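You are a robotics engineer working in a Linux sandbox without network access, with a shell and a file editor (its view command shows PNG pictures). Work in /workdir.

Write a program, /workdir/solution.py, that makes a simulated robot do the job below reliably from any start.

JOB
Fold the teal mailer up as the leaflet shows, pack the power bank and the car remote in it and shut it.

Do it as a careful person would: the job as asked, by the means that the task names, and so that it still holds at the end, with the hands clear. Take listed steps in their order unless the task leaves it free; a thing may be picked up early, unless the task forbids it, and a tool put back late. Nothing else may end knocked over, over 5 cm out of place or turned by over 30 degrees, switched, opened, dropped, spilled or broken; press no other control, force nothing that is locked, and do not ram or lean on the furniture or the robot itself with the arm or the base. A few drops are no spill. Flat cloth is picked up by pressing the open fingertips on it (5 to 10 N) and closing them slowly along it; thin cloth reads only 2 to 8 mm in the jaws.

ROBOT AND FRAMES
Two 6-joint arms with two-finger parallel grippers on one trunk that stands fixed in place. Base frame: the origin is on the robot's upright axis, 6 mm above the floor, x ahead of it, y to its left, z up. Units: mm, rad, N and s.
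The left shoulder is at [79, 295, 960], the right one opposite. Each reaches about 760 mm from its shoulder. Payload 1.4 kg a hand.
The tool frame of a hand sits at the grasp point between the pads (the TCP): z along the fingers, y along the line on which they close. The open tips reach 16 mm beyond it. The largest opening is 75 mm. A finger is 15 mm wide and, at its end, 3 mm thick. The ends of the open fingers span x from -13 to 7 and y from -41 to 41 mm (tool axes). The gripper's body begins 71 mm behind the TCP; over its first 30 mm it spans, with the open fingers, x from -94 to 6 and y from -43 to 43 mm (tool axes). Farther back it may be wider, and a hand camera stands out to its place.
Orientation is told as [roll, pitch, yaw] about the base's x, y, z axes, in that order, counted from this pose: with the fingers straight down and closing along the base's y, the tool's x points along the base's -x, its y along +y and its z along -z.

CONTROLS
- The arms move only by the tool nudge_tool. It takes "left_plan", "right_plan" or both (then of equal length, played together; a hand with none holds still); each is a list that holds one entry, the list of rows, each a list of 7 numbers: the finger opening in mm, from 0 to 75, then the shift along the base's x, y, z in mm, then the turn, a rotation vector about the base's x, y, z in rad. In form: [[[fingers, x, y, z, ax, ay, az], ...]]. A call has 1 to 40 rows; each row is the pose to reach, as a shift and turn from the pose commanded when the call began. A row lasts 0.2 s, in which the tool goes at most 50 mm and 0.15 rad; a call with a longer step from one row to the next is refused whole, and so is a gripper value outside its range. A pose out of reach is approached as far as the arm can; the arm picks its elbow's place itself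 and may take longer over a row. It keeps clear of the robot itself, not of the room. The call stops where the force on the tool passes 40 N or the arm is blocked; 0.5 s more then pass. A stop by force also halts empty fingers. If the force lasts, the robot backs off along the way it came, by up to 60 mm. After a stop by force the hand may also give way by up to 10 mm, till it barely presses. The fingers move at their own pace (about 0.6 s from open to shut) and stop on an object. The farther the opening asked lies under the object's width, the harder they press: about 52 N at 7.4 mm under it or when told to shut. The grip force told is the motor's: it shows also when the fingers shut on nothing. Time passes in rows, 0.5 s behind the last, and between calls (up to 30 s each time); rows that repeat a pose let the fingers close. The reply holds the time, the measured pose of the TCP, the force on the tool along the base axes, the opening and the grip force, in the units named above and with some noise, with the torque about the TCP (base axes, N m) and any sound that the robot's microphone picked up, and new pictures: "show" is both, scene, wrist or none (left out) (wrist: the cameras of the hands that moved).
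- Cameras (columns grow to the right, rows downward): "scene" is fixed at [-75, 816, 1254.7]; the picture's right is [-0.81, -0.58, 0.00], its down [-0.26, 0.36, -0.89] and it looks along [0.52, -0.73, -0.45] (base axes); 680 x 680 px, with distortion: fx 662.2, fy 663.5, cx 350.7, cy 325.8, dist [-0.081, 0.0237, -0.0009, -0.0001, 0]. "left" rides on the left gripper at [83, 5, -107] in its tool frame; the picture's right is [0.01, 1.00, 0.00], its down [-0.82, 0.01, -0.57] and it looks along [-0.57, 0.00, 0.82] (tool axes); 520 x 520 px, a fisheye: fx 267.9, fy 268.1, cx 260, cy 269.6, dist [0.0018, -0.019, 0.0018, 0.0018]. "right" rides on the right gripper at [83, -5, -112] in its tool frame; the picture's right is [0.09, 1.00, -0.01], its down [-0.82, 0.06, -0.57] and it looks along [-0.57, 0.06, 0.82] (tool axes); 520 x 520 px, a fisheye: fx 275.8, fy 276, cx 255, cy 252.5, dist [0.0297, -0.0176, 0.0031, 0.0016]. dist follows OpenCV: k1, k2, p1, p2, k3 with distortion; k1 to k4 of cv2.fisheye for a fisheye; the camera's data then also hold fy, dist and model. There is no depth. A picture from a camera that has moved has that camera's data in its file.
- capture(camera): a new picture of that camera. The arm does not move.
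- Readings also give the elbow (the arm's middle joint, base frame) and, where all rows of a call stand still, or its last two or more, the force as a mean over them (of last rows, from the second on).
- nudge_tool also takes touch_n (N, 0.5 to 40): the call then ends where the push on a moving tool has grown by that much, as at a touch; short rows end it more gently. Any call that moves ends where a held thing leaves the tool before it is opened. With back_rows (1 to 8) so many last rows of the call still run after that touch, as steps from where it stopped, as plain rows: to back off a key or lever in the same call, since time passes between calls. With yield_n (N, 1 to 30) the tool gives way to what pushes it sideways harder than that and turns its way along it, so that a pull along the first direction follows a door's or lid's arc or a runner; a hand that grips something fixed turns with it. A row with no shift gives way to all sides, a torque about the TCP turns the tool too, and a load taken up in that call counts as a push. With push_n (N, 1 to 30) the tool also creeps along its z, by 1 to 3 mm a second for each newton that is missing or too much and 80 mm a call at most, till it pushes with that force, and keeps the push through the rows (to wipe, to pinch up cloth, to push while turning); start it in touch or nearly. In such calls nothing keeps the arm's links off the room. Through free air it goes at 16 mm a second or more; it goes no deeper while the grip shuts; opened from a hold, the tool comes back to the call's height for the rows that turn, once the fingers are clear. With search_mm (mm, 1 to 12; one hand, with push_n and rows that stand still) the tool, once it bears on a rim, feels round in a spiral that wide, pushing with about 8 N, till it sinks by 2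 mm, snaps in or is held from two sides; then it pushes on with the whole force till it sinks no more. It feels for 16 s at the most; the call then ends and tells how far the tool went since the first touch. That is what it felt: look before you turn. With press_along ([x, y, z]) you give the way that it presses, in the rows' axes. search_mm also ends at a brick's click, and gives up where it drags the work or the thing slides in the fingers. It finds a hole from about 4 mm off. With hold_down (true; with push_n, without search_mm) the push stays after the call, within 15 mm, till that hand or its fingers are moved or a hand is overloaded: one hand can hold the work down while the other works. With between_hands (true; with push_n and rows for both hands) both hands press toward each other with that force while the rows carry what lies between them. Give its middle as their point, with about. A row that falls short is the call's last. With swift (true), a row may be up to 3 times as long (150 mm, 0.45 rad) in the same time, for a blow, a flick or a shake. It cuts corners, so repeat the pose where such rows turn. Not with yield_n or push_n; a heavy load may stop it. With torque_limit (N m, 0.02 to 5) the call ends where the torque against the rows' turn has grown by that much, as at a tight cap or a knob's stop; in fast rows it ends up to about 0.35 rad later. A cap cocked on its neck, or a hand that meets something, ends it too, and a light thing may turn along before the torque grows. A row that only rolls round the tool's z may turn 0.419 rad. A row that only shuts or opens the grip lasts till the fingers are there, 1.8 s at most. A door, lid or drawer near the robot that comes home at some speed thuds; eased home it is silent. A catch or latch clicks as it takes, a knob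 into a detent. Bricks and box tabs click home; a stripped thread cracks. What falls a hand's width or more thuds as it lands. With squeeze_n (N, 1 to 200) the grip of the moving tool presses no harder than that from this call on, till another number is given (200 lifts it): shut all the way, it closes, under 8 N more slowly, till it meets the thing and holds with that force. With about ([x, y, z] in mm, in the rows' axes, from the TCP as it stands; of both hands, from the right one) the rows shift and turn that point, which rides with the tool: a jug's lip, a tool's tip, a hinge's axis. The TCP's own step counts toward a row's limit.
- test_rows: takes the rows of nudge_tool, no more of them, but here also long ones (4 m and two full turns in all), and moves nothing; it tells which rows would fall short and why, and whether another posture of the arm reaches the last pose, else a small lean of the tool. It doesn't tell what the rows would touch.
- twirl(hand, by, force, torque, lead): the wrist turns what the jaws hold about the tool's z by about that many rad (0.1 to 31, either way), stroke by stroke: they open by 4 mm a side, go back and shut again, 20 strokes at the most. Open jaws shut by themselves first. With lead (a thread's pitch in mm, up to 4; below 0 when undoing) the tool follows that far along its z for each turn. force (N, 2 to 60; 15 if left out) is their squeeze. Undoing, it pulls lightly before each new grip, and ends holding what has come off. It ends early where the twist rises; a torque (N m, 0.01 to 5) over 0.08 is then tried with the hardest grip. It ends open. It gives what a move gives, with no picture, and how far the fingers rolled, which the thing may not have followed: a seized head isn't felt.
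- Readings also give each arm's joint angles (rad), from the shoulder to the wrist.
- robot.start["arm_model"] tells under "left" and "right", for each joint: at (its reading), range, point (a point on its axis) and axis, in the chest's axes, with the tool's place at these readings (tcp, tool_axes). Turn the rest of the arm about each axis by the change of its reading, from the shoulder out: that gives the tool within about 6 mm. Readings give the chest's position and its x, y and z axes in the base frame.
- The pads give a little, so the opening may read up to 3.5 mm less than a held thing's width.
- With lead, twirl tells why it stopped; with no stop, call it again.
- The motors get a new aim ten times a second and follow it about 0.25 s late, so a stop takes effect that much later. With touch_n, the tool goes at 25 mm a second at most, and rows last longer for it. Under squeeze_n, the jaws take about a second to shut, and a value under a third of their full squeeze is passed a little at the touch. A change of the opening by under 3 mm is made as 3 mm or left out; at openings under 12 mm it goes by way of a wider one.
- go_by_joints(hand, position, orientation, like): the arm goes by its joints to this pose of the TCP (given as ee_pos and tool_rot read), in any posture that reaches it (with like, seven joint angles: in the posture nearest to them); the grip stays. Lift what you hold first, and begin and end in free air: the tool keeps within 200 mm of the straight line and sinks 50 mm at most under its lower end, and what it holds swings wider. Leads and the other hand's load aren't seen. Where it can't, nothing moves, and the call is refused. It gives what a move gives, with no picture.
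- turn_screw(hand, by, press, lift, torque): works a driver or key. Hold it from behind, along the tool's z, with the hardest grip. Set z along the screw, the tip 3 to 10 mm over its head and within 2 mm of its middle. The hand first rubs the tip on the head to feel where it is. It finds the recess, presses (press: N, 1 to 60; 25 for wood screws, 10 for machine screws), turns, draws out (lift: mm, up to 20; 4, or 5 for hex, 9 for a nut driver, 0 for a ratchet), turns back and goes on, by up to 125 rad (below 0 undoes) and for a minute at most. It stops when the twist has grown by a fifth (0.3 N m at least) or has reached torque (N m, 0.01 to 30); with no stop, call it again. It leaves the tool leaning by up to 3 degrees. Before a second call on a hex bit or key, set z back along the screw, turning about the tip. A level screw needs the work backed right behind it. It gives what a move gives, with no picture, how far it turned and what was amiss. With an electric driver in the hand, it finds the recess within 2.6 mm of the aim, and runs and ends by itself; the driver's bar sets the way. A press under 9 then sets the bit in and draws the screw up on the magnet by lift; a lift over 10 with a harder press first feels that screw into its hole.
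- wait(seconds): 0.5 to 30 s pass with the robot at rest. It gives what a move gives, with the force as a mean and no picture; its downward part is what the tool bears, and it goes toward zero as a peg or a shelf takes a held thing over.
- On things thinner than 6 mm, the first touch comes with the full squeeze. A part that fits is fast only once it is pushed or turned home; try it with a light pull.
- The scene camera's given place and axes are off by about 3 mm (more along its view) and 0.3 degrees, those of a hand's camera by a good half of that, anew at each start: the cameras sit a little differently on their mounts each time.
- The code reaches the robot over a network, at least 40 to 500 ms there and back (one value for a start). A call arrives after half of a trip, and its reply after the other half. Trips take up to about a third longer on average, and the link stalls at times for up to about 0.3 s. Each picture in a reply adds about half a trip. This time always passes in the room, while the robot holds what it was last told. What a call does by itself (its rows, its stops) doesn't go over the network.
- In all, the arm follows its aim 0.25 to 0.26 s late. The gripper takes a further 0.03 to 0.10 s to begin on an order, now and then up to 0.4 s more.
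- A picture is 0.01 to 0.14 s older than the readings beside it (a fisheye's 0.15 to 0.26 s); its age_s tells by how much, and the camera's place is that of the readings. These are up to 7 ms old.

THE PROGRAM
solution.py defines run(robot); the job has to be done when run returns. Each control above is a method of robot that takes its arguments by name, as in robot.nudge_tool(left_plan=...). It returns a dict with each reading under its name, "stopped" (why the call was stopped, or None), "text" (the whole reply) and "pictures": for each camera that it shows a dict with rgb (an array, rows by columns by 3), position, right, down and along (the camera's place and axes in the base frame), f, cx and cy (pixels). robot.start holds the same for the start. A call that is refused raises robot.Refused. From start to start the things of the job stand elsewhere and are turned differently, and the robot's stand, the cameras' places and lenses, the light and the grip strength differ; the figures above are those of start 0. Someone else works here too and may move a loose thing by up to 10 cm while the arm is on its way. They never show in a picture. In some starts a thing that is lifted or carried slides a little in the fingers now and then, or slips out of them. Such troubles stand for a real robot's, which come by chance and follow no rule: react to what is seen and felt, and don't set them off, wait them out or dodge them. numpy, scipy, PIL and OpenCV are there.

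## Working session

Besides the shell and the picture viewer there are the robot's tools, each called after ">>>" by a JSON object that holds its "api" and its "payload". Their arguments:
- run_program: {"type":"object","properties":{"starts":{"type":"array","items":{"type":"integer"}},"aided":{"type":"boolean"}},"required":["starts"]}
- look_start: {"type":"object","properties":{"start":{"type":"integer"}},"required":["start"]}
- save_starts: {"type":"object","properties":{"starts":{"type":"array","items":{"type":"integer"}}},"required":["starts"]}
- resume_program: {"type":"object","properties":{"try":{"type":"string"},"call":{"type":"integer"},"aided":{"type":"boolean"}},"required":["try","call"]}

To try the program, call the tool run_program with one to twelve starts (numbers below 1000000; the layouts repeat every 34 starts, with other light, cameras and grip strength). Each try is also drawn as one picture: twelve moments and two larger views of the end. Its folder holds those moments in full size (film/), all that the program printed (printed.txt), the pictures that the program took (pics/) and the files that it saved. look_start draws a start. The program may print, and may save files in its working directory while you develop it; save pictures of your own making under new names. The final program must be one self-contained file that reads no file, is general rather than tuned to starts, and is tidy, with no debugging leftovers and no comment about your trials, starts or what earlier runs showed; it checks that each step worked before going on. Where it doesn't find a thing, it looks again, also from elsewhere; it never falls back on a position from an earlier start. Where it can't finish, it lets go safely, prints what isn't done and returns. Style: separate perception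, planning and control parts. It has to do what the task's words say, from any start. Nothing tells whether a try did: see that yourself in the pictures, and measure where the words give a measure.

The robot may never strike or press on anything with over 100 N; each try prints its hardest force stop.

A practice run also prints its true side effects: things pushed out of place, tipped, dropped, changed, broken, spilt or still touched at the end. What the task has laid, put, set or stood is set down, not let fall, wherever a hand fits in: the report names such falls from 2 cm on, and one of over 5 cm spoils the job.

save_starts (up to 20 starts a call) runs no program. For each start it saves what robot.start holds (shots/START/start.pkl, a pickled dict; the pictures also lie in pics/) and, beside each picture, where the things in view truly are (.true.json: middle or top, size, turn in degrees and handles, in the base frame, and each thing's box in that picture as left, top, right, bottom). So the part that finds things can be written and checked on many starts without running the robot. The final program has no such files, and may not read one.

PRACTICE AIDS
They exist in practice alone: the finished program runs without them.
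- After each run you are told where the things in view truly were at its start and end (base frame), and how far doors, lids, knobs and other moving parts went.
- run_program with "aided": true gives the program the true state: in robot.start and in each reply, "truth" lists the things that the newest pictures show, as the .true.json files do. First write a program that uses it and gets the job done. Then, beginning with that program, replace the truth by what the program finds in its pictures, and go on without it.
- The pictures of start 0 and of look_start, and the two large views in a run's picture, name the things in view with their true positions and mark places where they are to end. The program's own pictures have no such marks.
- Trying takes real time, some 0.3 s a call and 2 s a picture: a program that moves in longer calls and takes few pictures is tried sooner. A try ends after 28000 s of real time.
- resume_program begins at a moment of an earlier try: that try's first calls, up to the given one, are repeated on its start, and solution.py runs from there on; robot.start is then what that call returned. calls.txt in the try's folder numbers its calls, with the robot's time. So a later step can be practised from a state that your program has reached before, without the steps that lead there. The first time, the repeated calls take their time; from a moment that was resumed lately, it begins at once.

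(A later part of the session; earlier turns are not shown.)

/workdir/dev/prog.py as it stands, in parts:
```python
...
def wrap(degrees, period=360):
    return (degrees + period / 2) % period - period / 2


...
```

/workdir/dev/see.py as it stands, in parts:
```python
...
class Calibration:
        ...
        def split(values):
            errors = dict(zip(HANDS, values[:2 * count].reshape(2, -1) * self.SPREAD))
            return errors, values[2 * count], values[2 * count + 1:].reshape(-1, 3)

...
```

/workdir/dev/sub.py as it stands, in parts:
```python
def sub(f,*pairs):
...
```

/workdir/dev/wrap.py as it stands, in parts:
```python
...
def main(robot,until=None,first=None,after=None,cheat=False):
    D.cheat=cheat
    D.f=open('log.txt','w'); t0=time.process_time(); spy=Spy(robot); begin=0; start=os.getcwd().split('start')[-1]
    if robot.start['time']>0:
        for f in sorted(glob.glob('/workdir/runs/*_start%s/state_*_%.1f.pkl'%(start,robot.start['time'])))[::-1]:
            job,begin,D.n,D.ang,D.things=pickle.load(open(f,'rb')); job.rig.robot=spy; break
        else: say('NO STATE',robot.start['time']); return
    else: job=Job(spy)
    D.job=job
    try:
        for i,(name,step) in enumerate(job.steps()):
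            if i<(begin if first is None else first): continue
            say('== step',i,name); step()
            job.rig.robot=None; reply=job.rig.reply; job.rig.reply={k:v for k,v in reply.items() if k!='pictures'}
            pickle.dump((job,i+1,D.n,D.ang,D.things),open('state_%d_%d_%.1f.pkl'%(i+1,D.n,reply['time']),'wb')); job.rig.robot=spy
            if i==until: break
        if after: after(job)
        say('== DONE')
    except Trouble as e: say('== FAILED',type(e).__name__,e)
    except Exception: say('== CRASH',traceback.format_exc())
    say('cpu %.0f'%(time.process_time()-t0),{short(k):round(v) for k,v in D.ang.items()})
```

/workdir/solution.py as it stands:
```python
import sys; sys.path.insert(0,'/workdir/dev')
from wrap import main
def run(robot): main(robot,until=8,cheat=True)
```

```bash
cd /workdir && cat src/d_perception.py; cat lg.sh dev/sub.py build.py
```

```text
# ================================================================ perception

class View:
    """A hand camera's picture, with the state of the arm that took it."""

    def __init__(self, picture, hand, joints, read_pose):
        self.hand, self.joints = hand, joints
        self.focal = np.array([picture['f'], picture['fy']])
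        self.centre = np.array([picture['cx'], picture['cy']]) + 0.7
        self.distortion = [*picture['dist'][::-1], 1]
        u, _, v = np.linalg.svd(np.array([picture['right'], picture['down'], picture['along']]).T)
        self.camera = pose(u @ v, picture['position'])
        self.mount = inverse(read_pose) @ self.camera
        self.rgb = cv2.GaussianBlur(picture['rgb'].astype(np.float32), (0, 0), 0.7)
        red, green, blue = np.moveaxis(self.rgb, 2, 0)
        self.strength = np.clip(green - red, -8, None)
        self.teal = ((green - red) / (green + red + 10) > 0.15) & (blue < 1.25 * green + 3) & (blue > 0.7 * green)
        self.clear = np.zeros(red.shape, np.uint8)
        cv2.circle(self.clear, self.centre.astype(int), int(1.03 * self.focal[0]), 1, -1)

    def project(self, points):
        """Pixels of points given in the camera's axes."""
        radius = np.maximum(np.hypot(points[..., 0], points[..., 1]), 1e-9)
        angle = np.arctan2(radius, points[..., 2])
        scale = angle * np.polyval(self.distortion, np.minimum(angle, 1.3) ** 2) / radius
        return points[..., :2] * scale[..., None] * self.focal + self.centre

    def pixels(self, points):
        return self.project(apply(inverse(self.camera), points))

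    def hide(self, parts, margin):
        """Rule out the pixels behind convex parts, given by their corners in the base frame."""
        for part in parts:
            points = apply(inverse(self.camera), filled(part))
            ahead = points[points[:, 2] > 0]
            if len(ahead):
                cv2.fillConvexPoly(self.clear, cv2.convexHull(self.project(ahead).astype(np.int32)), 0)
        self.clear = cv2.erode(self.clear, None, iterations=margin, borderValue=0)

    def without(self, mailer):
        view = copy.copy(self)
        view.clear = np.ones_like(self.clear)
        view.hide(mailer_parts(mailer), 2)
        view.clear &= self.clear
        return view

    @staticmethod
    def sample(image, pixels, order=0):
        return ndimage.map_coordinates(image, [pixels[..., 1], pixels[..., 0]], order=order)

    def teal_ends(self, pixels, normals, reach):
        """How far along each normal the teal ends, and whether it ends within reach at all."""
        steps = np.arange(-reach - 2.5, reach + 2.51, 0.5)
        line = pixels[:, None] + normals[:, None] * steps[:, None]
        strength, teal, clear = (np.lib.stride_tricks.sliding_window_view(self.sample(image, line, order), 11, axis=1)
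                                 for image, order in ((self.strength, 1), (self.teal, 0), (self.clear, 0)))
        ends = teal[..., 1] & ~teal[..., 6:].all(axis=2) & (clear[..., 0] & clear[..., -1] > 0)
        drop = (strength[..., 4] - strength[..., 6]) * ends
        best = np.arange(len(pixels)), (drop * np.exp(-0.5 * (steps[5:-5] / reach) ** 2)).argmax(axis=1)
        window = strength[best]
        window[:, 5:] = np.minimum.accumulate(window[:, 5:], axis=1)
        share = (window.mean(axis=1) - window[:, -1]) / np.maximum(window[:, 0] - window[:, -1], 1)
        return steps[5:-5][best[1]] + 5.5 * (np.clip(share, 0.2, 0.8) - 0.43), drop[best] > 2.5

    def match_rims(self, mailer, reach, chosen=slice(None)):
        """Pair the rim points that should show, as outline or as a brown cut edge, with where the teal ends."""
        placed = inverse(self.camera) @ unfold(mailer)
        owners, points, along, outward, creased = (
            values[chosen] for values in (BLANK.rim_owners, BLANK.rim, BLANK.along, BLANK.outward, BLANK.creased))
        to_eye = np.linalg.inv(placed)[owners, :3, 3] - points
        distance = np.linalg.norm(to_eye, axis=1, keepdims=True)
        aside = np.cross(along, to_eye) * np.sign(to_eye[:, 2:] + 1e-9)
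        aside /= np.linalg.norm(aside, axis=1, keepdims=True)
        points = points + CARD / 2 * np.where(creased[:, None], aside, np.sign(to_eye[:, 2:]) * UP)
        seen = carried(placed, owners, points)
        pixel = carried(placed, owners, points + aside * distance / self.focal[0]) - seen
        unhidden = BLANK.first_hit(placed, seen) > 1 - 2 / distance[:, 0]
        outline = np.all([np.isinf(BLANK.first_hit(placed, seen + pixel * far)) for far in (3, 7, 11)], axis=0)
        cut_shows = ~creased & (CARD * (to_eye * outward).sum(axis=1) * self.focal[0] > 1.2 * distance[:, 0] ** 2)
        pixels = self.project(seen)
        tangents = self.project(carried(placed, owners, points + along)) - pixels
        normals = tangents[:, ::-1] * [1, -1] / (np.linalg.norm(tangents, axis=1, keepdims=True) + 1e-9)
        normals *= np.sign(((self.project(seen + pixel) - pixels) * normals).sum(axis=1, keepdims=True))
        due = unhidden & (outline | cut_shows & (reach < 10)) & (self.sample(self.clear, pixels) > 0)
        offsets, found = self.teal_ends(pixels[due], normals[due], reach)
        ends = pixels[due] + normals[due] * offsets[:, None]
        return Matches(owners[due][found], points[due][found], ends[found], normals[due][found], due.sum())

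    def match_outline(self, item, reach):
        """Pair points of an item's outline with where, coming from outside, the background's colour ends."""
        placed, hull = inverse(self.camera) @ item.place @ np.diag([*item.size, 1]), item_hull(item)
        seen = apply(placed, hull)
        ring = hull[cv2.convexHull((seen[:, :2] / np.maximum(seen[:, 2:], 1)).astype(np.float32), returnPoints=False)[:, 0]]
        sides = np.roll(ring, -1, axis=0) - ring
        lengths = np.linalg.norm(sides * item.size, axis=1)
        stations = np.interp(np.arange(0, lengths.sum(), 4), np.r_[0, np.cumsum(lengths)], range(len(ring) + 1))
        points = ring[stations.astype(int)] + sides[stations.astype(int)] * (stations % 1)[:, None]
        pixels = self.project(apply(placed, points))
        tangents = self.project(apply(placed, points + 0.01 * sides[stations.astype(int)])) - pixels
        normals = tangents[:, ::-1] * [1, -1] / (np.linalg.norm(tangents, axis=1, keepdims=True) + 1e-12)
        steps = np.arange(reach + 2, -reach - 2.01, -0.25)
        line = pixels[:, None] + normals[:, None] * steps[:, None]
        colours = np.stack([self.sample(channel, line, 1) for channel in np.moveaxis(self.rgb, 2, 0)], -1)
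        change = np.maximum.accumulate(np.linalg.norm(colours - colours[:, :1], axis=2), axis=1)
        offsets = steps[1:-5][(change[:, 6:] - change[:, :-6]).argmax(axis=1)]
        due = self.sample(self.clear, line).all(axis=1)
        found = due & (change[:, -1] > 0.2 * np.linalg.norm(colours[:, 0], axis=1))
        ends = pixels + normals * offsets[:, None]
        return Matches(np.zeros(found.sum(), int), points[found], ends[found], normals[found], due.sum())

    def rim_errors(self, placed, matches):
        pixels = self.pixels(carried(placed, matches.owners, matches.points))
        return ((pixels - matches.pixels) * matches.normals).sum(axis=1)


Matches = namedtuple('Matches', 'owners points pixels normals due')

# How far an item on a level surface may be off: in place, in turn, and in the share of its size.
LYING = (10, 10, 0.3, 0.002, 0.002, 0.3, 0.04)


def robust_step(errors, spread, pull, scale):
    """A Gauss-Newton step under a Cauchy loss and a Gaussian prior centred on `pull`, and its covariance."""
    size = len(spread)
    base = errors(np.zeros(size))
    jacobian = np.array([(errors(change) - base) * 1e3 for change in np.diag(spread) * 1e-3]).T
    step = np.zeros(size)
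    for _ in range(8):
        weighted = jacobian.T / (1 + ((base + jacobian @ step) / scale) ** 2) / (2 * scale) ** 2
        covariance = np.linalg.inv(weighted @ jacobian + np.eye(size))
        step = covariance @ (pull / spread - weighted @ base)
    return step * spread, covariance * np.outer(spread, spread)


def fit_mailer(views, expected, spread, loose, reaches):
    """Fit the mailer's place and its `loose` creases to the pictures.

    Gives the mailer, the covariance of its place, and how many rim points were found of how many were due.
    """
    def changed(step):
        bent = {name: mailer.angles[name] + by for name, by in zip(loose, step[6:])}
        return Mailer(displaced(mailer.place, step), {**mailer.angles, **bent})

    def errors(step):
        placed = unfold(changed(step))
        return np.concatenate([view.rim_errors(placed, found) for view, found in zip(views, matches)])

    mailer, spread = expected, np.array([*spread, *loose.values()], float)
    for reach in reaches:
        matches = [view.match_rims(mailer, reach) for view in views]
        pull = [*difference(expected.place, mailer.place), *(expected.angles[name] - mailer.angles[name] for name in loose)]
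        step, covariance = robust_step(errors, spread, np.array(pull), 0.2 * reach)
        mailer = changed(step)
    found = (np.abs(errors(np.zeros(len(spread)))) < 1.5).sum()
    return mailer, covariance[:6, :6], found, sum(some.due for some in matches)


def search_crease(views, mailer, crease, low, high):
    """The mailer with one crease at the angle, within a range, at which most of the rims beyond it are found."""
    chosen = np.array([hangs_on(name, crease) for name in PANELS])[BLANK.rim_owners]
    trials = [Mailer(mailer.place, {**mailer.angles, crease: angle}) for angle in np.arange(low, high + 1, 3.0)]
    scores = [sum(len(some.owners) - 0.35 * some.due for some in (view.match_rims(trial, 3, chosen) for view in views))
              for trial in trials]
    return trials[int(np.argmax(ndimage.gaussian_filter1d(scores, 0.8)))]


def search_place(views, angles, height, yaws):
    """Rough place of a mailer of known shape: where, layer by layer, most of it falls on teal."""
    cell, half, layer = 5, 60, 30
    xs, ys = np.arange(-150, 1000, cell), np.arange(-700, 700, cell)
    points = carried(unfold(Mailer(np.eye(4), angles)), BLANK.face_owners, BLANK.face)
    levels = np.round(points[:, 2] / layer) * layer
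    evidence = {}
    for level in np.unique(levels):
        grid = np.stack(np.meshgrid(xs, ys, [height + level]), -1)[:, :, 0]
        evidence[level] = sum(view.sample(view.clear * (2 * view.teal.astype(np.float32) - 1), view.pixels(grid))
                              for view in views)
    best = -np.inf, None
    for yaw in yaws:
        cells, total = np.round((points @ rz(yaw).T)[:, :2] / cell).astype(int) + half, 0
        for level, seen in evidence.items():
            shape = np.zeros((2 * half + 1, 2 * half + 1), np.float32)
            np.add.at(shape, tuple(cells[np.abs(points[:, 2] - level) < 4].T[::-1]), 1 if level == 0 else layer / 8)
            total = total + cv2.matchTemplate(seen, shape, cv2.TM_CCORR)
        _, score, _, (column, row) = cv2.minMaxLoc(total)
        if score > best[0]:
            best = score, pose(rz(yaw), [xs[column + half], ys[row + half], height])
    return best[1]


def fit_item(views, expected, spread, reaches):
    """Fit an item's place and size to the pictures; gives it with a measure of the fit, which is 1 at best."""
    def changed(step):
        return Item(item.name, item.place @ pose(rotation(step[3:6]), step[:3]), item.size * [1 + step[6], 1 + step[6], 1])

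    def errors(step):
        _, place, size = changed(step)
        return np.concatenate([view.rim_errors((place * [*size, 1])[None], found) for view, found in zip(views, matches)])

    item = expected
    for reach in reaches:
        matches = [view.match_outline(item, reach) for view in views]
        pull = [*difference(inverse(item.place) @ expected.place, np.eye(4)), expected.size[0] / item.size[0] - 1]
        item = changed(robust_step(errors, np.array(spread, float), np.array(pull), 0.25 * reach)[0])
    share = (np.abs(errors(np.zeros(7))) < 1.8).sum() / max(35, sum(some.due for some in matches))
    return item, share - 3 * max(0, abs(item.size[0] / USUAL_SIZES[item.name][0] - 1) - 0.09)


class Ground:
    """What the pictures together show at one height, as a map seen from above."""

    CELL = 4
    PLACES = np.stack(np.meshgrid(np.arange(60, 900, CELL), np.arange(-740, 741, CELL), [0], indexing='ij'), -1)[:, :, 0]

    def __init__(self, views, height):
        self.places, layers = self.PLACES + UP * height, []
        for view in views:
            pixels, rays = view.pixels(self.places).astype(np.float32), view.camera[:3, 3] - self.places
            colour = np.log(cv2.remap(view.rgb, pixels, None, cv2.INTER_LINEAR) + 8)
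            colour[(view.sample(view.clear, pixels) == 0) | (rays[..., 2] < 0.4 * np.linalg.norm(rays, axis=2))] = np.nan
            layers.append(np.dstack([colour, np.linalg.norm(np.gradient(colour, axis=(0, 1)), axis=(0, 3))]))
        layers = np.sort(layers, axis=0)
        median = np.take_along_axis(layers, (np.isfinite(layers).sum(axis=0, keepdims=True) - 1) // 2, 0)[0]
        self.colour, self.roughness = median[..., :3], median[..., 3]

    @classmethod
    def cells(cls, points):
        cells = np.round((points - cls.PLACES[0, 0])[..., :2] / cls.CELL)
        return np.clip(cells, 0, np.array(cls.PLACES.shape[:2]) - 1).astype(int)

    @classmethod
    def hull(cls, cells):
        """The mask of the cells' convex hull."""
        hull = cv2.convexHull(np.ascontiguousarray(cells[:, ::-1], np.int32))
        return cv2.fillConvexPoly(np.zeros(cls.PLACES.shape[:2], np.uint8), hull, 1) > 0

    @classmethod
    def distance(cls, mask):
        """For each cell, how far it is from the mask or from the map's border."""
        return ndimage.distance_transform_edt(np.pad(~mask, 1))[1:-1, 1:-1] * cls.CELL

    def dark_spots(self):
        """Rough places of the small things that are much darker than what lies around them."""
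        red = (np.nan_to_num(self.colour[..., 0], nan=np.nanmedian(self.colour[..., 0])) * 45).astype(np.uint8)
        dark = ndimage.binary_fill_holes(red < cv2.medianBlur(red, 41) - 0.4 * 45)
        labels, count = ndimage.label(ndimage.binary_opening(dark, iterations=2))
        for label in range(1, count + 1):
            spot = self.places[labels == label]
            if 1000 < len(spot) * self.CELL ** 2 < 9000:
                yield pose(rz(bearing(np.linalg.eigh(np.cov(spot.T))[1][:, -1])), spot.mean(axis=0))


class Table:
    """Where the table's top ends and what stands on it, apart from the given convex parts."""

    def __init__(self, ground, parts):
        covered = np.any([ground.hull(ground.cells(part)) for part in parts], axis=0)
        away, hue, smooth = ground.distance(covered), np.diff(ground.colour), ground.roughness < 0.025
        plain = smooth & (np.linalg.norm(hue - np.median(hue[smooth & (away < 100)], axis=0), axis=2) < 0.13)
        labels, count = ndimage.label(ground.distance(~ndimage.binary_fill_holes(plain)) > 20)
        shares = np.bincount(labels[(labels > 0) & (away < 100)], minlength=count + 1)
        if not shares.any():
            raise NotSeen('the table top is not to be seen')
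        bare = ground.distance(shares[labels] > 0.25 * shares.max()) <= 24
        top = ground.hull(np.argwhere(bare))
        taken = ground.distance(~top | ndimage.binary_fill_holes(bare | (away < 30))) > 24
        self.inside, self.free = ground.distance(~top), ground.distance(taken) - 24

    def room(self, points):
        """How far the points are within the edge."""
        return self.inside[tuple(Ground.cells(points).T)]

    def clearance(self, points):
        """How far the points are from what stands on the table."""
        return self.free[tuple(Ground.cells(points).T)]


def search_item(views, name, height):
    """The item at each place on the table where something looks like it, the best first."""
    found = []
    for place in Ground(views, height).dark_spots():
        seeing = [view for view in views if view.sample(view.clear, view.pixels(place[None, :3, 3]))[0]]
        nearest = sorted(seeing, key=lambda view: np.linalg.norm(view.camera[:3, 3] - place[:3, 3]))[:3]
        if nearest:
            found.append(fit_item(nearest, Item(name, place, USUAL_SIZES[name]), LYING, (10, 8, 6, 4, 3, 3)))
    return sorted(found, key=lambda fit: -fit[1])


class Calibration:
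    """The arms' and cameras' errors, the table's height and the blank's places, adjusted to sightings of the blank."""

    SPREAD = np.array([0.015] * 3 + [0.05, 0.015, 0.06] + [0.015, 0.015, 0.01, 0.003, 0.005]
                      + [6, 4, 3, 0.008, 0.015, 0.01] + [2, 2, 3] + [0.005] * 3)
    SLACK = np.diag([0.4] * 3 + [0.002] * 3) ** 2

    def __init__(self, arms, height):
        self.arms, self.height = arms, height
        self.errors = {hand: np.zeros(len(self.SPREAD)) for hand in HANDS}
        self.places, self.sightings, self.covariance = [], [], None

    def camera(self, view, change=0):
        errors = self.errors[view.hand] + change
        tool = self.arms[view.hand].true_pose(view.joints, errors)
        return tool @ view.mount @ pose(rotation(errors[20:]), errors[17:20])

    def place(self, index=-1):
        x, y, yaw = self.places[index]
        return pose(rotation(UP * yaw), [x, y, self.height])

    def add(self, view, place, covariance, touched):
        """Take in where a view shows the blank. It gets a new place if it was touched or the old one does not fit."""
        lever = np.eye(6)
        lever[:3, 3:] = np.cross(np.eye(3), place[:3, 3] - view.camera[:3, 3]).T
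        weight = np.linalg.cholesky(np.linalg.inv(covariance + lever @ self.SLACK @ lever.T)).T
        sighting = view, inverse(view.camera) @ place, weight
        if touched or self.surprise(sighting) > 80:
            self.places.append(np.array([*place[:2, 3], np.radians(bearing(place[:, 0]))]))
        self.sightings.append((*sighting, len(self.places) - 1))
        for _ in range(2):
            self.adjust()

    def linearised(self, view, seen, weight, index):
        """A sighting's weighted misfit, and its derivatives by all that is adjusted."""
        count = len(self.SPREAD)
        misfit, *varied = (difference(self.camera(view, change) @ seen, self.place(index))
                           for change in [0, *np.diag(self.SPREAD) * 1e-3])
        jacobian = np.zeros((6, 2 * count + 1 + 3 * len(self.places)))
        jacobian[:, HANDS.index(view.hand) * count + np.arange(count)] = (varied - misfit).T * 1e3
        jacobian[[2, 0, 1, 5], 2 * count + np.array([0, 3 * index + 1, 3 * index + 2, 3 * index + 3])] = -1
        return weight @ misfit, weight @ jacobian

    def surprise(self, sighting):
        """By how much a sighting's squared misfit would fall if the blank had been moved."""
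        misfit, jacobian = self.linearised(*sighting, len(self.places) - 1)
        still, free = jacobian @ self.covariance @ jacobian.T + np.eye(6), jacobian[:, -3:] * [100, 100, 1]
        return misfit @ (np.linalg.inv(still) - np.linalg.inv(still + free @ free.T)) @ misfit

    def adjust(self):
        count = 2 * len(self.SPREAD)
        pull = -np.concatenate([self.errors[hand] / self.SPREAD for hand in HANDS] + [np.zeros(1 + 3 * len(self.places))])
        information = np.diag(np.where(np.arange(len(pull)) < count, 1, 1e-6))
        for sighting in self.sightings:
            misfit, jacobian = self.linearised(*sighting)
            weighted = jacobian.T / np.sqrt(1 + (misfit / 2) ** 2)
            information += weighted @ jacobian
            pull -= weighted @ misfit
        self.covariance = np.linalg.inv(information)
        step = self.covariance @ pull
        for hand, change in zip(HANDS, step[:count].reshape(2, -1)):
            self.errors[hand] = self.arms[hand].errors = self.errors[hand] + change * self.SPREAD
        self.height += step[count]
        self.places = list(self.places + step[count + 1:].reshape(-1, 3))
# lg.sh RUN START FROM_STEP [TO_STEP]
awk -v a="== step $3 " -v b="== step ${4:-99} " 'index($0,a){p=1} index($0,b){p=0} p' runs/$(printf %03d $1)_start$2/log.txt | sed -E 's/\[ +/[/g; s/  +/ /g' | awk '{ if (match($0,/\|[^|]*\|/)) { s=substr($0,RSTART,RLENGTH); if (s==l) sub(/\|[^|]*\|/,""); l=s }; print }'
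def sub(f,*pairs):
    import glob
    p=glob.glob('/workdir/src/%s_*.py'%f)[0] if len(f)==1 else '/workdir/'+f; s=open(p).read()
    for a,b in zip(pairs[::2],pairs[1::2]):
        if isinstance(a,tuple):
            i=s.index(a[0]); j=s.index(a[1],i) if a[1] else len(s); s=s[:i]+b+s[j:]
        else:
            assert a in s,a; s=s.replace(a,b)
    open(p,'w').write(s)
import glob,sys
def source(): return '\n\n'.join(open(f).read().rstrip()+'\n' for f in sorted(glob.glob('/workdir/src/[a-z]_*.py')))
if __name__=='__main__':
    open('/workdir/dev/prog.py','w').write(source())
    if sys.argv[1:]==['final']: open('/workdir/solution.py','w').write(source())
```

```bash
cd /workdir && python3 - <<'E'
import sys; sys.path.insert(0,'dev')
from sub import sub
sub('dev/wrap.py',"""glob.glob('/workdir/runs/*_start%s/state_*_%.1f.pkl'%(start,robot.start['time'])))[::-1]:
""","""glob.glob('/workdir/runs/*_start%s/state_*.pkl'%start))[::-1]:
            if not -0.2<robot.start['time']-float(f.split('_')[-1][:-4])<3: continue
""")
E
python3 build.py; cat solution.py; tail -5 runs/069_start28/calls.txt | cut -c1-200; sed -n 130,134p runs/069_start28/calls.txt | cut -c1-200
```

```text
import sys; sys.path.insert(0,'/workdir/dev')
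from wrap import main
def run(robot): main(robot,until=8,cheat=True)
157 351.1 s nudge_tool
158 353.6 s nudge_tool
159 356.9 s nudge_tool
160 357.2 s capture
161 357.7 s capture
130 265.9 s nudge_tool
131 266.2 s capture
132 266.8 s capture
133 270.4 s nudge_tool
134 270.7 s capture
```

>>> {"api": "resume_program", "payload": {"try": "069_start28", "call": 132, "aided": true}}

```text
start 28: the program ran to its end; ended at 329 s after 21 calls; force stops 0; side effects: none; picture: runs/071_start28/film.png
truly, at the start (base frame, mm): teal mailer middle [516.0, 54.0, 746.0], turned 47.0 degrees; power bank middle [457.0, 319.0, 752.0], turned 37.0 degrees; teal mailer inside top [513.0, 57.0, 748.0], turned 47.0 degrees; car remote middle [655.0, -404.0, 753.0], turned 133.0 degrees; teal mailer tuck flap middle [343.0, 217.0, 746.0], turned to -0.0 degrees (shut 90.0, open 0.0); teal mailer lid middle [398.0, 165.0, 746.0], turned to -0.0 degrees (shut 90.0, open 0.0); teal mailer right lid wing middle [465.0, 237.0, 746.0], turned to 0.0 degrees (shut 90.0, open 0.0); teal mailer left lid wing middle [331.0, 94.0, 746.0], turned to 0.0 degrees (shut 90.0, open 0.0); teal mailer back wall middle [457.0, 110.0, 746.0], turned to -0.0 degrees (shut 90.0, open 0.0); teal mailer right back ear middle [531.0, 188.0, 746.0], turned to 0.0 degrees (shut 90.0, open 0.0); teal mailer left back ear middle [384.0, 30.0, 746.0], turned to 0.0 degrees (shut 90.0, open 0.0); teal mailer right outer wall middle [597.0, 140.0, 746.0], turned to -0.0 degrees (shut 90.0, open 0.0); teal mailer left outer wall middle [436.0, -31.0, 746.0], turned to -0.0 degrees (shut 90.0, open 0.0); teal mailer right wall top middle [619.0, 164.0, 746.0], turned to 0.0 degrees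 (shut 90.0, open 0.0); teal mailer left wall top middle [414.0, -55.0, 746.0], turned to 0.0 degrees (shut 90.0, open 0.0); teal mailer right inner wall middle [640.0, 187.0, 746.0], turned to 0.0 degrees (shut 90.0, open 0.0)
truly, at the end (base frame, mm): teal mailer middle [404.0, -51.0, 748.0], turned 0.0 degrees; power bank middle [456.0, 400.0, 752.0], turned 14.0 degrees; teal mailer inside top [404.0, -47.0, 750.0], turned 0.0 degrees; car remote middle [655.0, -404.0, 753.0], turned 133.0 degrees; teal mailer tuck flap middle [395.0, 31.0, 930.0], turned to 13.1 degrees (shut 90.0, open 0.0); teal mailer left lid wing middle [301.0, 19.0, 851.0], turned to 0.1 degrees (shut 90.0, open 0.0); teal mailer lid middle [399.0, 18.0, 856.0], turned to -10.3 degrees (shut 90.0, open 0.0); teal mailer front wall middle [402.0, -121.0, 770.0], turned to 52.3 degrees (shut 90.0, open 0.0); teal mailer right lid wing middle [497.0, 17.0, 861.0], turned to 0.1 degrees (shut 90.0, open 0.0); teal mailer left front ear middle [299.0, -130.0, 756.0], turned to -35.0 degrees (shut 90.0, open 0.0); teal mailer back wall middle [402.0, 3.0, 778.0], turned to 85.4 degrees (shut 90.0, open 0.0); teal mailer left back ear middle [301.0, 20.0, 770.0], turned to -43.4 degrees (shut 90.0, open 0.0); teal mailer left outer wall middle [286.0, -50.0, 742.0], turned to -0.2 degrees (shut 90.0, open 0.0); teal mailer left wall top middle [254.0, -50.0, 740.0], turned to -0.0 degrees (shut 90.0, open 0.0); teal mailer left inner wall middle [222.0, -50.0, 738.0], turned to -0.0 degrees (shut 90.0, open 0.0); teal mailer right front ear middle [508.0, -129.0, 769.0], turned to -23.4 degrees (shut 90.0, open 0.0)
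truly, parts that move: teal mailer tuck flap turns from 90 (shut) to 0 (open) degrees: -0 at the start, -0 to 41.5 on the way, 13.1 at the end; teal mailer lid turns from 90 (shut) to 0 (open) degrees: -0 at the start, -25.9 to 7.7 on the way, -10.3 at the end; teal mailer right lid wing turns from 90 (shut) to 0 (open) degrees: 0 at the start, 0 to 0.1 on the way, 0.1 at the end; teal mailer left lid wing turns from 90 (shut) to 0 (open) degrees: 0 at the start, 0 to 0.1 on the way, 0.1 at the end; teal mailer back wall turns from 90 (shut) to 0 (open) degrees: -0 at the start, -0 to 161.7 on the way, 85.4 at the end; teal mailer right back ear turns from 90 (shut) to 0 (open) degrees: 0 at the start, -78.9 to 0.1 on the way, -43.4 at the end; teal mailer left back ear turns from 90 (shut) to 0 (open) degrees: 0 at the start, -78.9 to 0.1 on the way, -43.4 at the end; teal mailer right outer wall turns from 90 (shut) to 0 (open) degrees: -0 at the start, -0 to -0 on the way, -0 at the end
```

```bash
cd /workdir && bash lg.sh 71 28 4
```

```text
== step 4 back
133 lift_flap+5 l e[0 1 1] F[-1 1 1] o69/0 |405 -43 y0|lfe=-35 rfe=-35 front=84
 SEEN 0s [410.1 -42.9] -0.5
135 lift_flap+7 l e[-1 2 -2] F[-1 2 19] o68/0 
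136 lift_flap+8 l e[-1 3 -2] F[0 4 21] o62/12 |405 -42 y0|
137 lift_flap+9 l e[-1 2 -2] F[0 3 20] o62/12 
138 lift_flap+11 l e[-1 -2 -5] F[-2 6 17] o53/6 |405 -43 y-1|tuck=42
139 lift_flap+12 l e[-1 7 5] F[0 1 2] o74/0 |403 -50 y-1|tuck=17
140 lift_flap+13 l e[0 0 1] F[-1 -2 0] o75/0 |403 -51 y-1|
 SEEN 0s [408.3 -50. ] -0.6 tuck=16(17)
142 raise_back+6 r e[0 1 1] F[-1 0 1] o0/44 l e[-1 0 1] F[-1 -1 2] o0/44 
143 raise_back+7 r e[0 -2 -2] F[0 1 19] o0/44 |403 -51 y-1 t4|rfe=-18 front=27
144 raise_back+8 l e[-1 1 -1] F[1 0 -1] o0/44 
145 raise_back+9 l e[0 -1 2] F[-1 2 2] o0/43 tuck=18 lid=8 back=130
146 raise_back+12 l e[-1 -15 10] F[-1 9 25] o0/44 |403 -52 y-2 t3|tuck=6 lid=-26 back=162 rbe=-79 lbe=-79 rfe=-15
147 raise_back+15 l e[0 0 -1] F[0 0 -1] o0/44 tuck=13 lid=-10 back=94 rbe=-43 lbe=-43
148 raise_back+17 r e[0 -1 -1] F[0 0 -2] o0/43 |404 -51 y0 t3|back=85 rfe=-23 front=52
149 raise_back+18 l e[1 0 -1] F[-1 -1 -1] o0/44 r e[0 0 0] F[1 0 0] o0/44 
 SEEN 1s [406.6 -51.9] -0.0 front=52(52) back=79(85) lid=0(-10) lbe=1(-43) rfe=-36(-23) rbe=1(-43)
 CHEAT (np.int64(319), np.int64(414))
== step 5 turn
152 turn_to_face+3 r e[-1 1 0] F[-1 1 -1] o0/44 
153 turn_to_face+4 l e[0 1 1] F[1 -3 1] o0/44 
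153 hold_front+3 l e[-26 60 185] F[1 -3 1] o0/44 
== FAILED Halted [334. -194. 863.] is out of reach
cpu 2 {'tuck': 13, 'lid': -10, 'rw': 0, 'lw': 0, 'back': 85, 'rbe': -43, 'lbe': -43, 'ro': 0, 'lo': 0, 'rt': 0, 'lt': 0, 'ri': 0, 'li': 0, 'lfe': -35, 'rfe': -23, 'front': 52}
```

View /workdir/runs/071_start28/film.png

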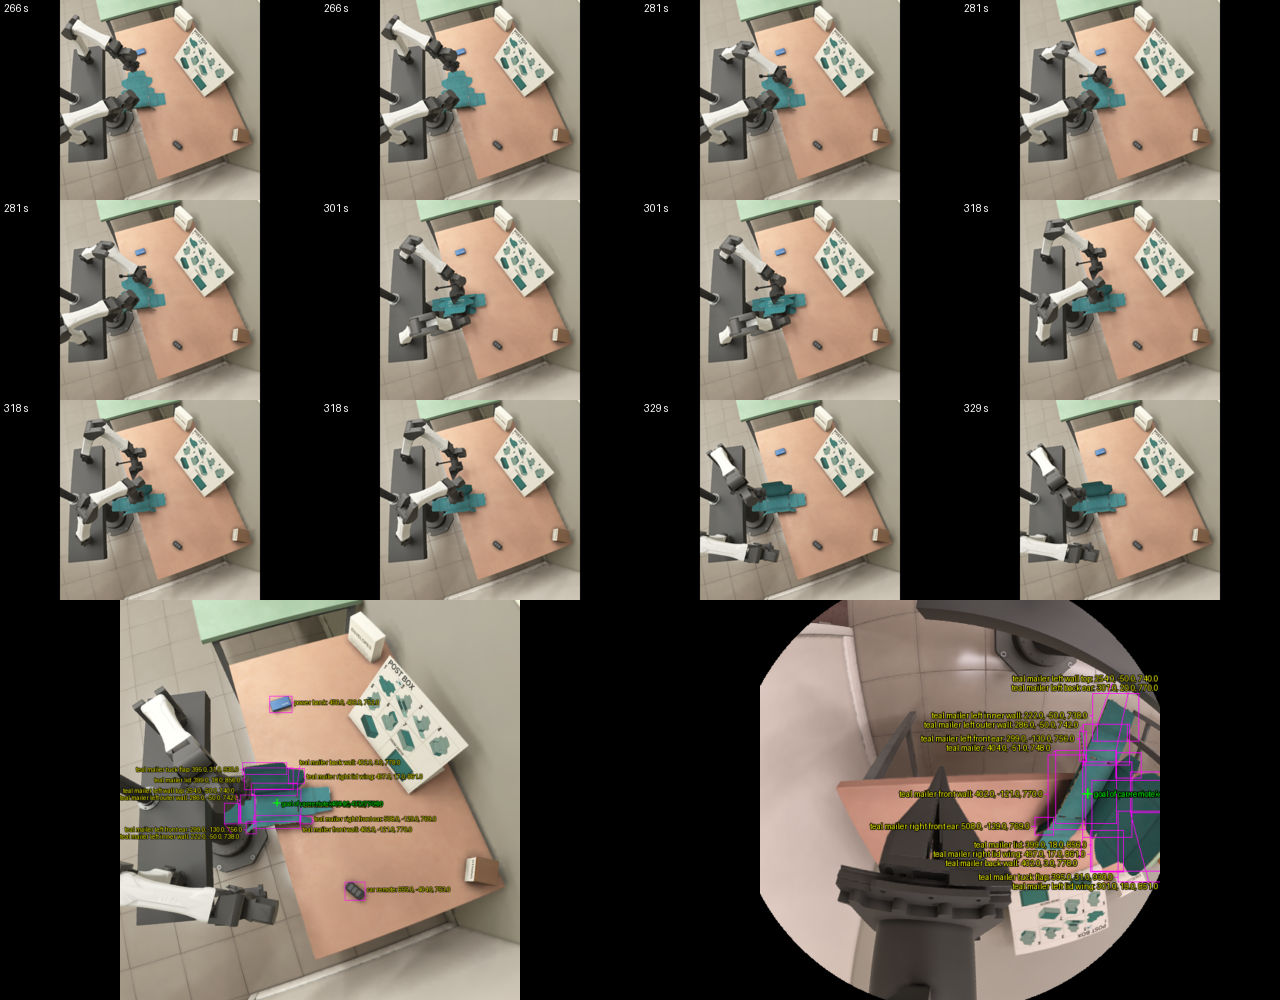

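```bash
cd /workdir && ls; ls dev; ls /tmp/*.png | head -40; cat NOTES* 2>/dev/null | head -50
```

```text
build.py
dev
geo.py
lg.sh
pics
runs
shots
show.sh
solution.py
src
start0
summ.py
__pycache__
cal.pkl
cal0.py
cam.py
ctl.py
dbg.py
draw.py
exp.py
exp52.py
exp60.py
flat.py
lib.py
mock.py
mont.py
prog.py
see.py
steps.py
sub.py
t1.py
t10.py
t11.py
t2.py
t3.py
t4.py
t5.py
t6.py
t7.py
t8.py
t9.py
truecal.py
wrap.py
/tmp/a.png
/tmp/b.png
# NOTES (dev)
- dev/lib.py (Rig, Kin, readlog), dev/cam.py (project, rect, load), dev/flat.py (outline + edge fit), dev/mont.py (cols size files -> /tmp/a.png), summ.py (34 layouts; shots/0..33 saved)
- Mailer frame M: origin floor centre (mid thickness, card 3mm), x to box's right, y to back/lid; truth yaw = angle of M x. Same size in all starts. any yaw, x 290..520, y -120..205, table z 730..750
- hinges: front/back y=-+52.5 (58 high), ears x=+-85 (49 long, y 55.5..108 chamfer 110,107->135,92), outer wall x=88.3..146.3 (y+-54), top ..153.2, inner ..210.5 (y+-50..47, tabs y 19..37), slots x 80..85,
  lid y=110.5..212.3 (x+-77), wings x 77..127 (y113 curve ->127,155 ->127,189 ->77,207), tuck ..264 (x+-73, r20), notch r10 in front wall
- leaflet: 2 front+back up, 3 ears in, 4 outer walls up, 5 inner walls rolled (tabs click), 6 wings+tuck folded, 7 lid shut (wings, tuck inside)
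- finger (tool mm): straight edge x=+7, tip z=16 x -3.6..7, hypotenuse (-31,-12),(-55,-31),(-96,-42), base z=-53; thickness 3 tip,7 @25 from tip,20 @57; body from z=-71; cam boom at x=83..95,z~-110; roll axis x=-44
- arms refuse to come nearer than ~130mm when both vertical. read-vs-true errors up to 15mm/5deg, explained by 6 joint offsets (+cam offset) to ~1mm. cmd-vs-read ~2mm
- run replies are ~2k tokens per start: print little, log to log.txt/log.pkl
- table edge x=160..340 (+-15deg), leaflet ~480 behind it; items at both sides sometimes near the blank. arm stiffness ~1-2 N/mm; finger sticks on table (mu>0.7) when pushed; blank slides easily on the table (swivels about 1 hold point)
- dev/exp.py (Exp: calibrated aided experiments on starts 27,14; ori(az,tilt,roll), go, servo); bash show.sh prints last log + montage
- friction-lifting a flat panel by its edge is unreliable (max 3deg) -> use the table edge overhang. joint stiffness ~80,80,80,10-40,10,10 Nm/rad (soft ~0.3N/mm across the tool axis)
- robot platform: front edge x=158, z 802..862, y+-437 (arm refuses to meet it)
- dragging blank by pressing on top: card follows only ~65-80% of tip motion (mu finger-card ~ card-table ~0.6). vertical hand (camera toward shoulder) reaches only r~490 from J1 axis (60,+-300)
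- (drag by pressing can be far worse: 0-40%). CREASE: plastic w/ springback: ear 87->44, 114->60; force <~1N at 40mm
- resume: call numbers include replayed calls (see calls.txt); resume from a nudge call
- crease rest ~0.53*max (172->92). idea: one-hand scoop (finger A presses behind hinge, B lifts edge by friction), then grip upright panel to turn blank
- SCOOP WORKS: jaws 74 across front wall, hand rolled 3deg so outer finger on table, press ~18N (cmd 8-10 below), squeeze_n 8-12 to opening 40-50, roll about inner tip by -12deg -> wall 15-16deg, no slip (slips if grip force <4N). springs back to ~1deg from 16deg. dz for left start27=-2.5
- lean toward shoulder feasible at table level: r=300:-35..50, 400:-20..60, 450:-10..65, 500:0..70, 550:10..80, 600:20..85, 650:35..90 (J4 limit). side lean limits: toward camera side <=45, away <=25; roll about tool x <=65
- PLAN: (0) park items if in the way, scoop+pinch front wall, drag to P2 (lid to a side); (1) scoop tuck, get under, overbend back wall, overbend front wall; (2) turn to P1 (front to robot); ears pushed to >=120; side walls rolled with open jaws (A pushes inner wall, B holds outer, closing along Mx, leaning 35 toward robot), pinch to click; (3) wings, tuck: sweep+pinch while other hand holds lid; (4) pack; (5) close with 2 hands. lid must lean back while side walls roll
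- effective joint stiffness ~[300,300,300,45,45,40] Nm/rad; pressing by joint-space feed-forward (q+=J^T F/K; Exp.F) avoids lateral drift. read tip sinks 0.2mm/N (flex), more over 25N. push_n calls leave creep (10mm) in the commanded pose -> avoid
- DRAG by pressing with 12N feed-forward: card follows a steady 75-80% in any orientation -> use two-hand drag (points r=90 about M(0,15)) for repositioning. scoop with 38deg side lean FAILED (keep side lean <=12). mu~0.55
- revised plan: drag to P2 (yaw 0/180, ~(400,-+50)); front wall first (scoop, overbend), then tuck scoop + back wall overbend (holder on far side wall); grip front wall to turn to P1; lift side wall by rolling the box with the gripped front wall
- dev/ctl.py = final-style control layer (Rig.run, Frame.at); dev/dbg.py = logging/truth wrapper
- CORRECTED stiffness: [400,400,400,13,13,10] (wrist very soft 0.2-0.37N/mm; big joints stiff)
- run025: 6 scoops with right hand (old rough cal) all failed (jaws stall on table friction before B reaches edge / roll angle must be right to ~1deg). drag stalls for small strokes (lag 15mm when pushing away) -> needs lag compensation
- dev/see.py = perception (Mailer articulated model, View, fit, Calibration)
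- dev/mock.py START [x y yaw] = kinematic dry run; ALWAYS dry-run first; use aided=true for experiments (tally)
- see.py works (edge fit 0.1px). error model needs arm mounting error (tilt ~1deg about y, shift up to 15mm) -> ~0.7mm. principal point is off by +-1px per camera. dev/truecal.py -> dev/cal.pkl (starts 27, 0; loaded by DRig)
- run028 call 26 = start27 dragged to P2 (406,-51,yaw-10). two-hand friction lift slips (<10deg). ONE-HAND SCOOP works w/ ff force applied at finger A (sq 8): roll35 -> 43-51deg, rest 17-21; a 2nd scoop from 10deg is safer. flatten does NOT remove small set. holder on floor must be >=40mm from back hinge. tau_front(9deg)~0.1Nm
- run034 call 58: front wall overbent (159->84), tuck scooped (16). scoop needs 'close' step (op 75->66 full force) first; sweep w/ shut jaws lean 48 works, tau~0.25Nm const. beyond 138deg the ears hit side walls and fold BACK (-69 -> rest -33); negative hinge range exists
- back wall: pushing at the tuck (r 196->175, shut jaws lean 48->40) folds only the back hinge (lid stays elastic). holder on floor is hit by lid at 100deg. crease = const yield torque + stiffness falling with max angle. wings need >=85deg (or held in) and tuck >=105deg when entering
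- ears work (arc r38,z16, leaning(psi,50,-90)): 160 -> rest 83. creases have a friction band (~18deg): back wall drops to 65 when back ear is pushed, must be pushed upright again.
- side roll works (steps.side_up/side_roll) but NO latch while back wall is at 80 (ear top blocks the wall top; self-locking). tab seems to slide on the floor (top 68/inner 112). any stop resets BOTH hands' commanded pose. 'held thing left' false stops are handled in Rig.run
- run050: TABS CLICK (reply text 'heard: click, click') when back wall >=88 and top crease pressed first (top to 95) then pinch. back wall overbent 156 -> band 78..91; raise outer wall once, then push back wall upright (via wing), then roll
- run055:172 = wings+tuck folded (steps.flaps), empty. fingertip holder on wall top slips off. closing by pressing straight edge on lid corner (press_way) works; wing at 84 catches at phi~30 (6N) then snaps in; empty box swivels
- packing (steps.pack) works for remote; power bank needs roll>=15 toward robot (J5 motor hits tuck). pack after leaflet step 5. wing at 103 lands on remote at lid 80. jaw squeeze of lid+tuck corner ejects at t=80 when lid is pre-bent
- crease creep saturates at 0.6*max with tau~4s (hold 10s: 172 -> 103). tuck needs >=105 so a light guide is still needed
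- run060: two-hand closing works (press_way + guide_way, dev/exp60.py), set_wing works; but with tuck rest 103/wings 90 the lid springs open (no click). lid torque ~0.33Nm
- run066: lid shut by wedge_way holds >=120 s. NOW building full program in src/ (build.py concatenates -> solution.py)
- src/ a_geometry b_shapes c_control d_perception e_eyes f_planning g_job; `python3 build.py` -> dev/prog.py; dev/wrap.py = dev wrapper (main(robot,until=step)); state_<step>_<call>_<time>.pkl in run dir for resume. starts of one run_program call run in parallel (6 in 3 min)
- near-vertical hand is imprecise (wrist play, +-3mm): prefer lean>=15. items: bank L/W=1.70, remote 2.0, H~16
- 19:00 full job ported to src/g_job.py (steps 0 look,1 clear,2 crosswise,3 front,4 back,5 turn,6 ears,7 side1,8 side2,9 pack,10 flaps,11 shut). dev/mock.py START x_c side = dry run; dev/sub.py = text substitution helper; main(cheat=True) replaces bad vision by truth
```

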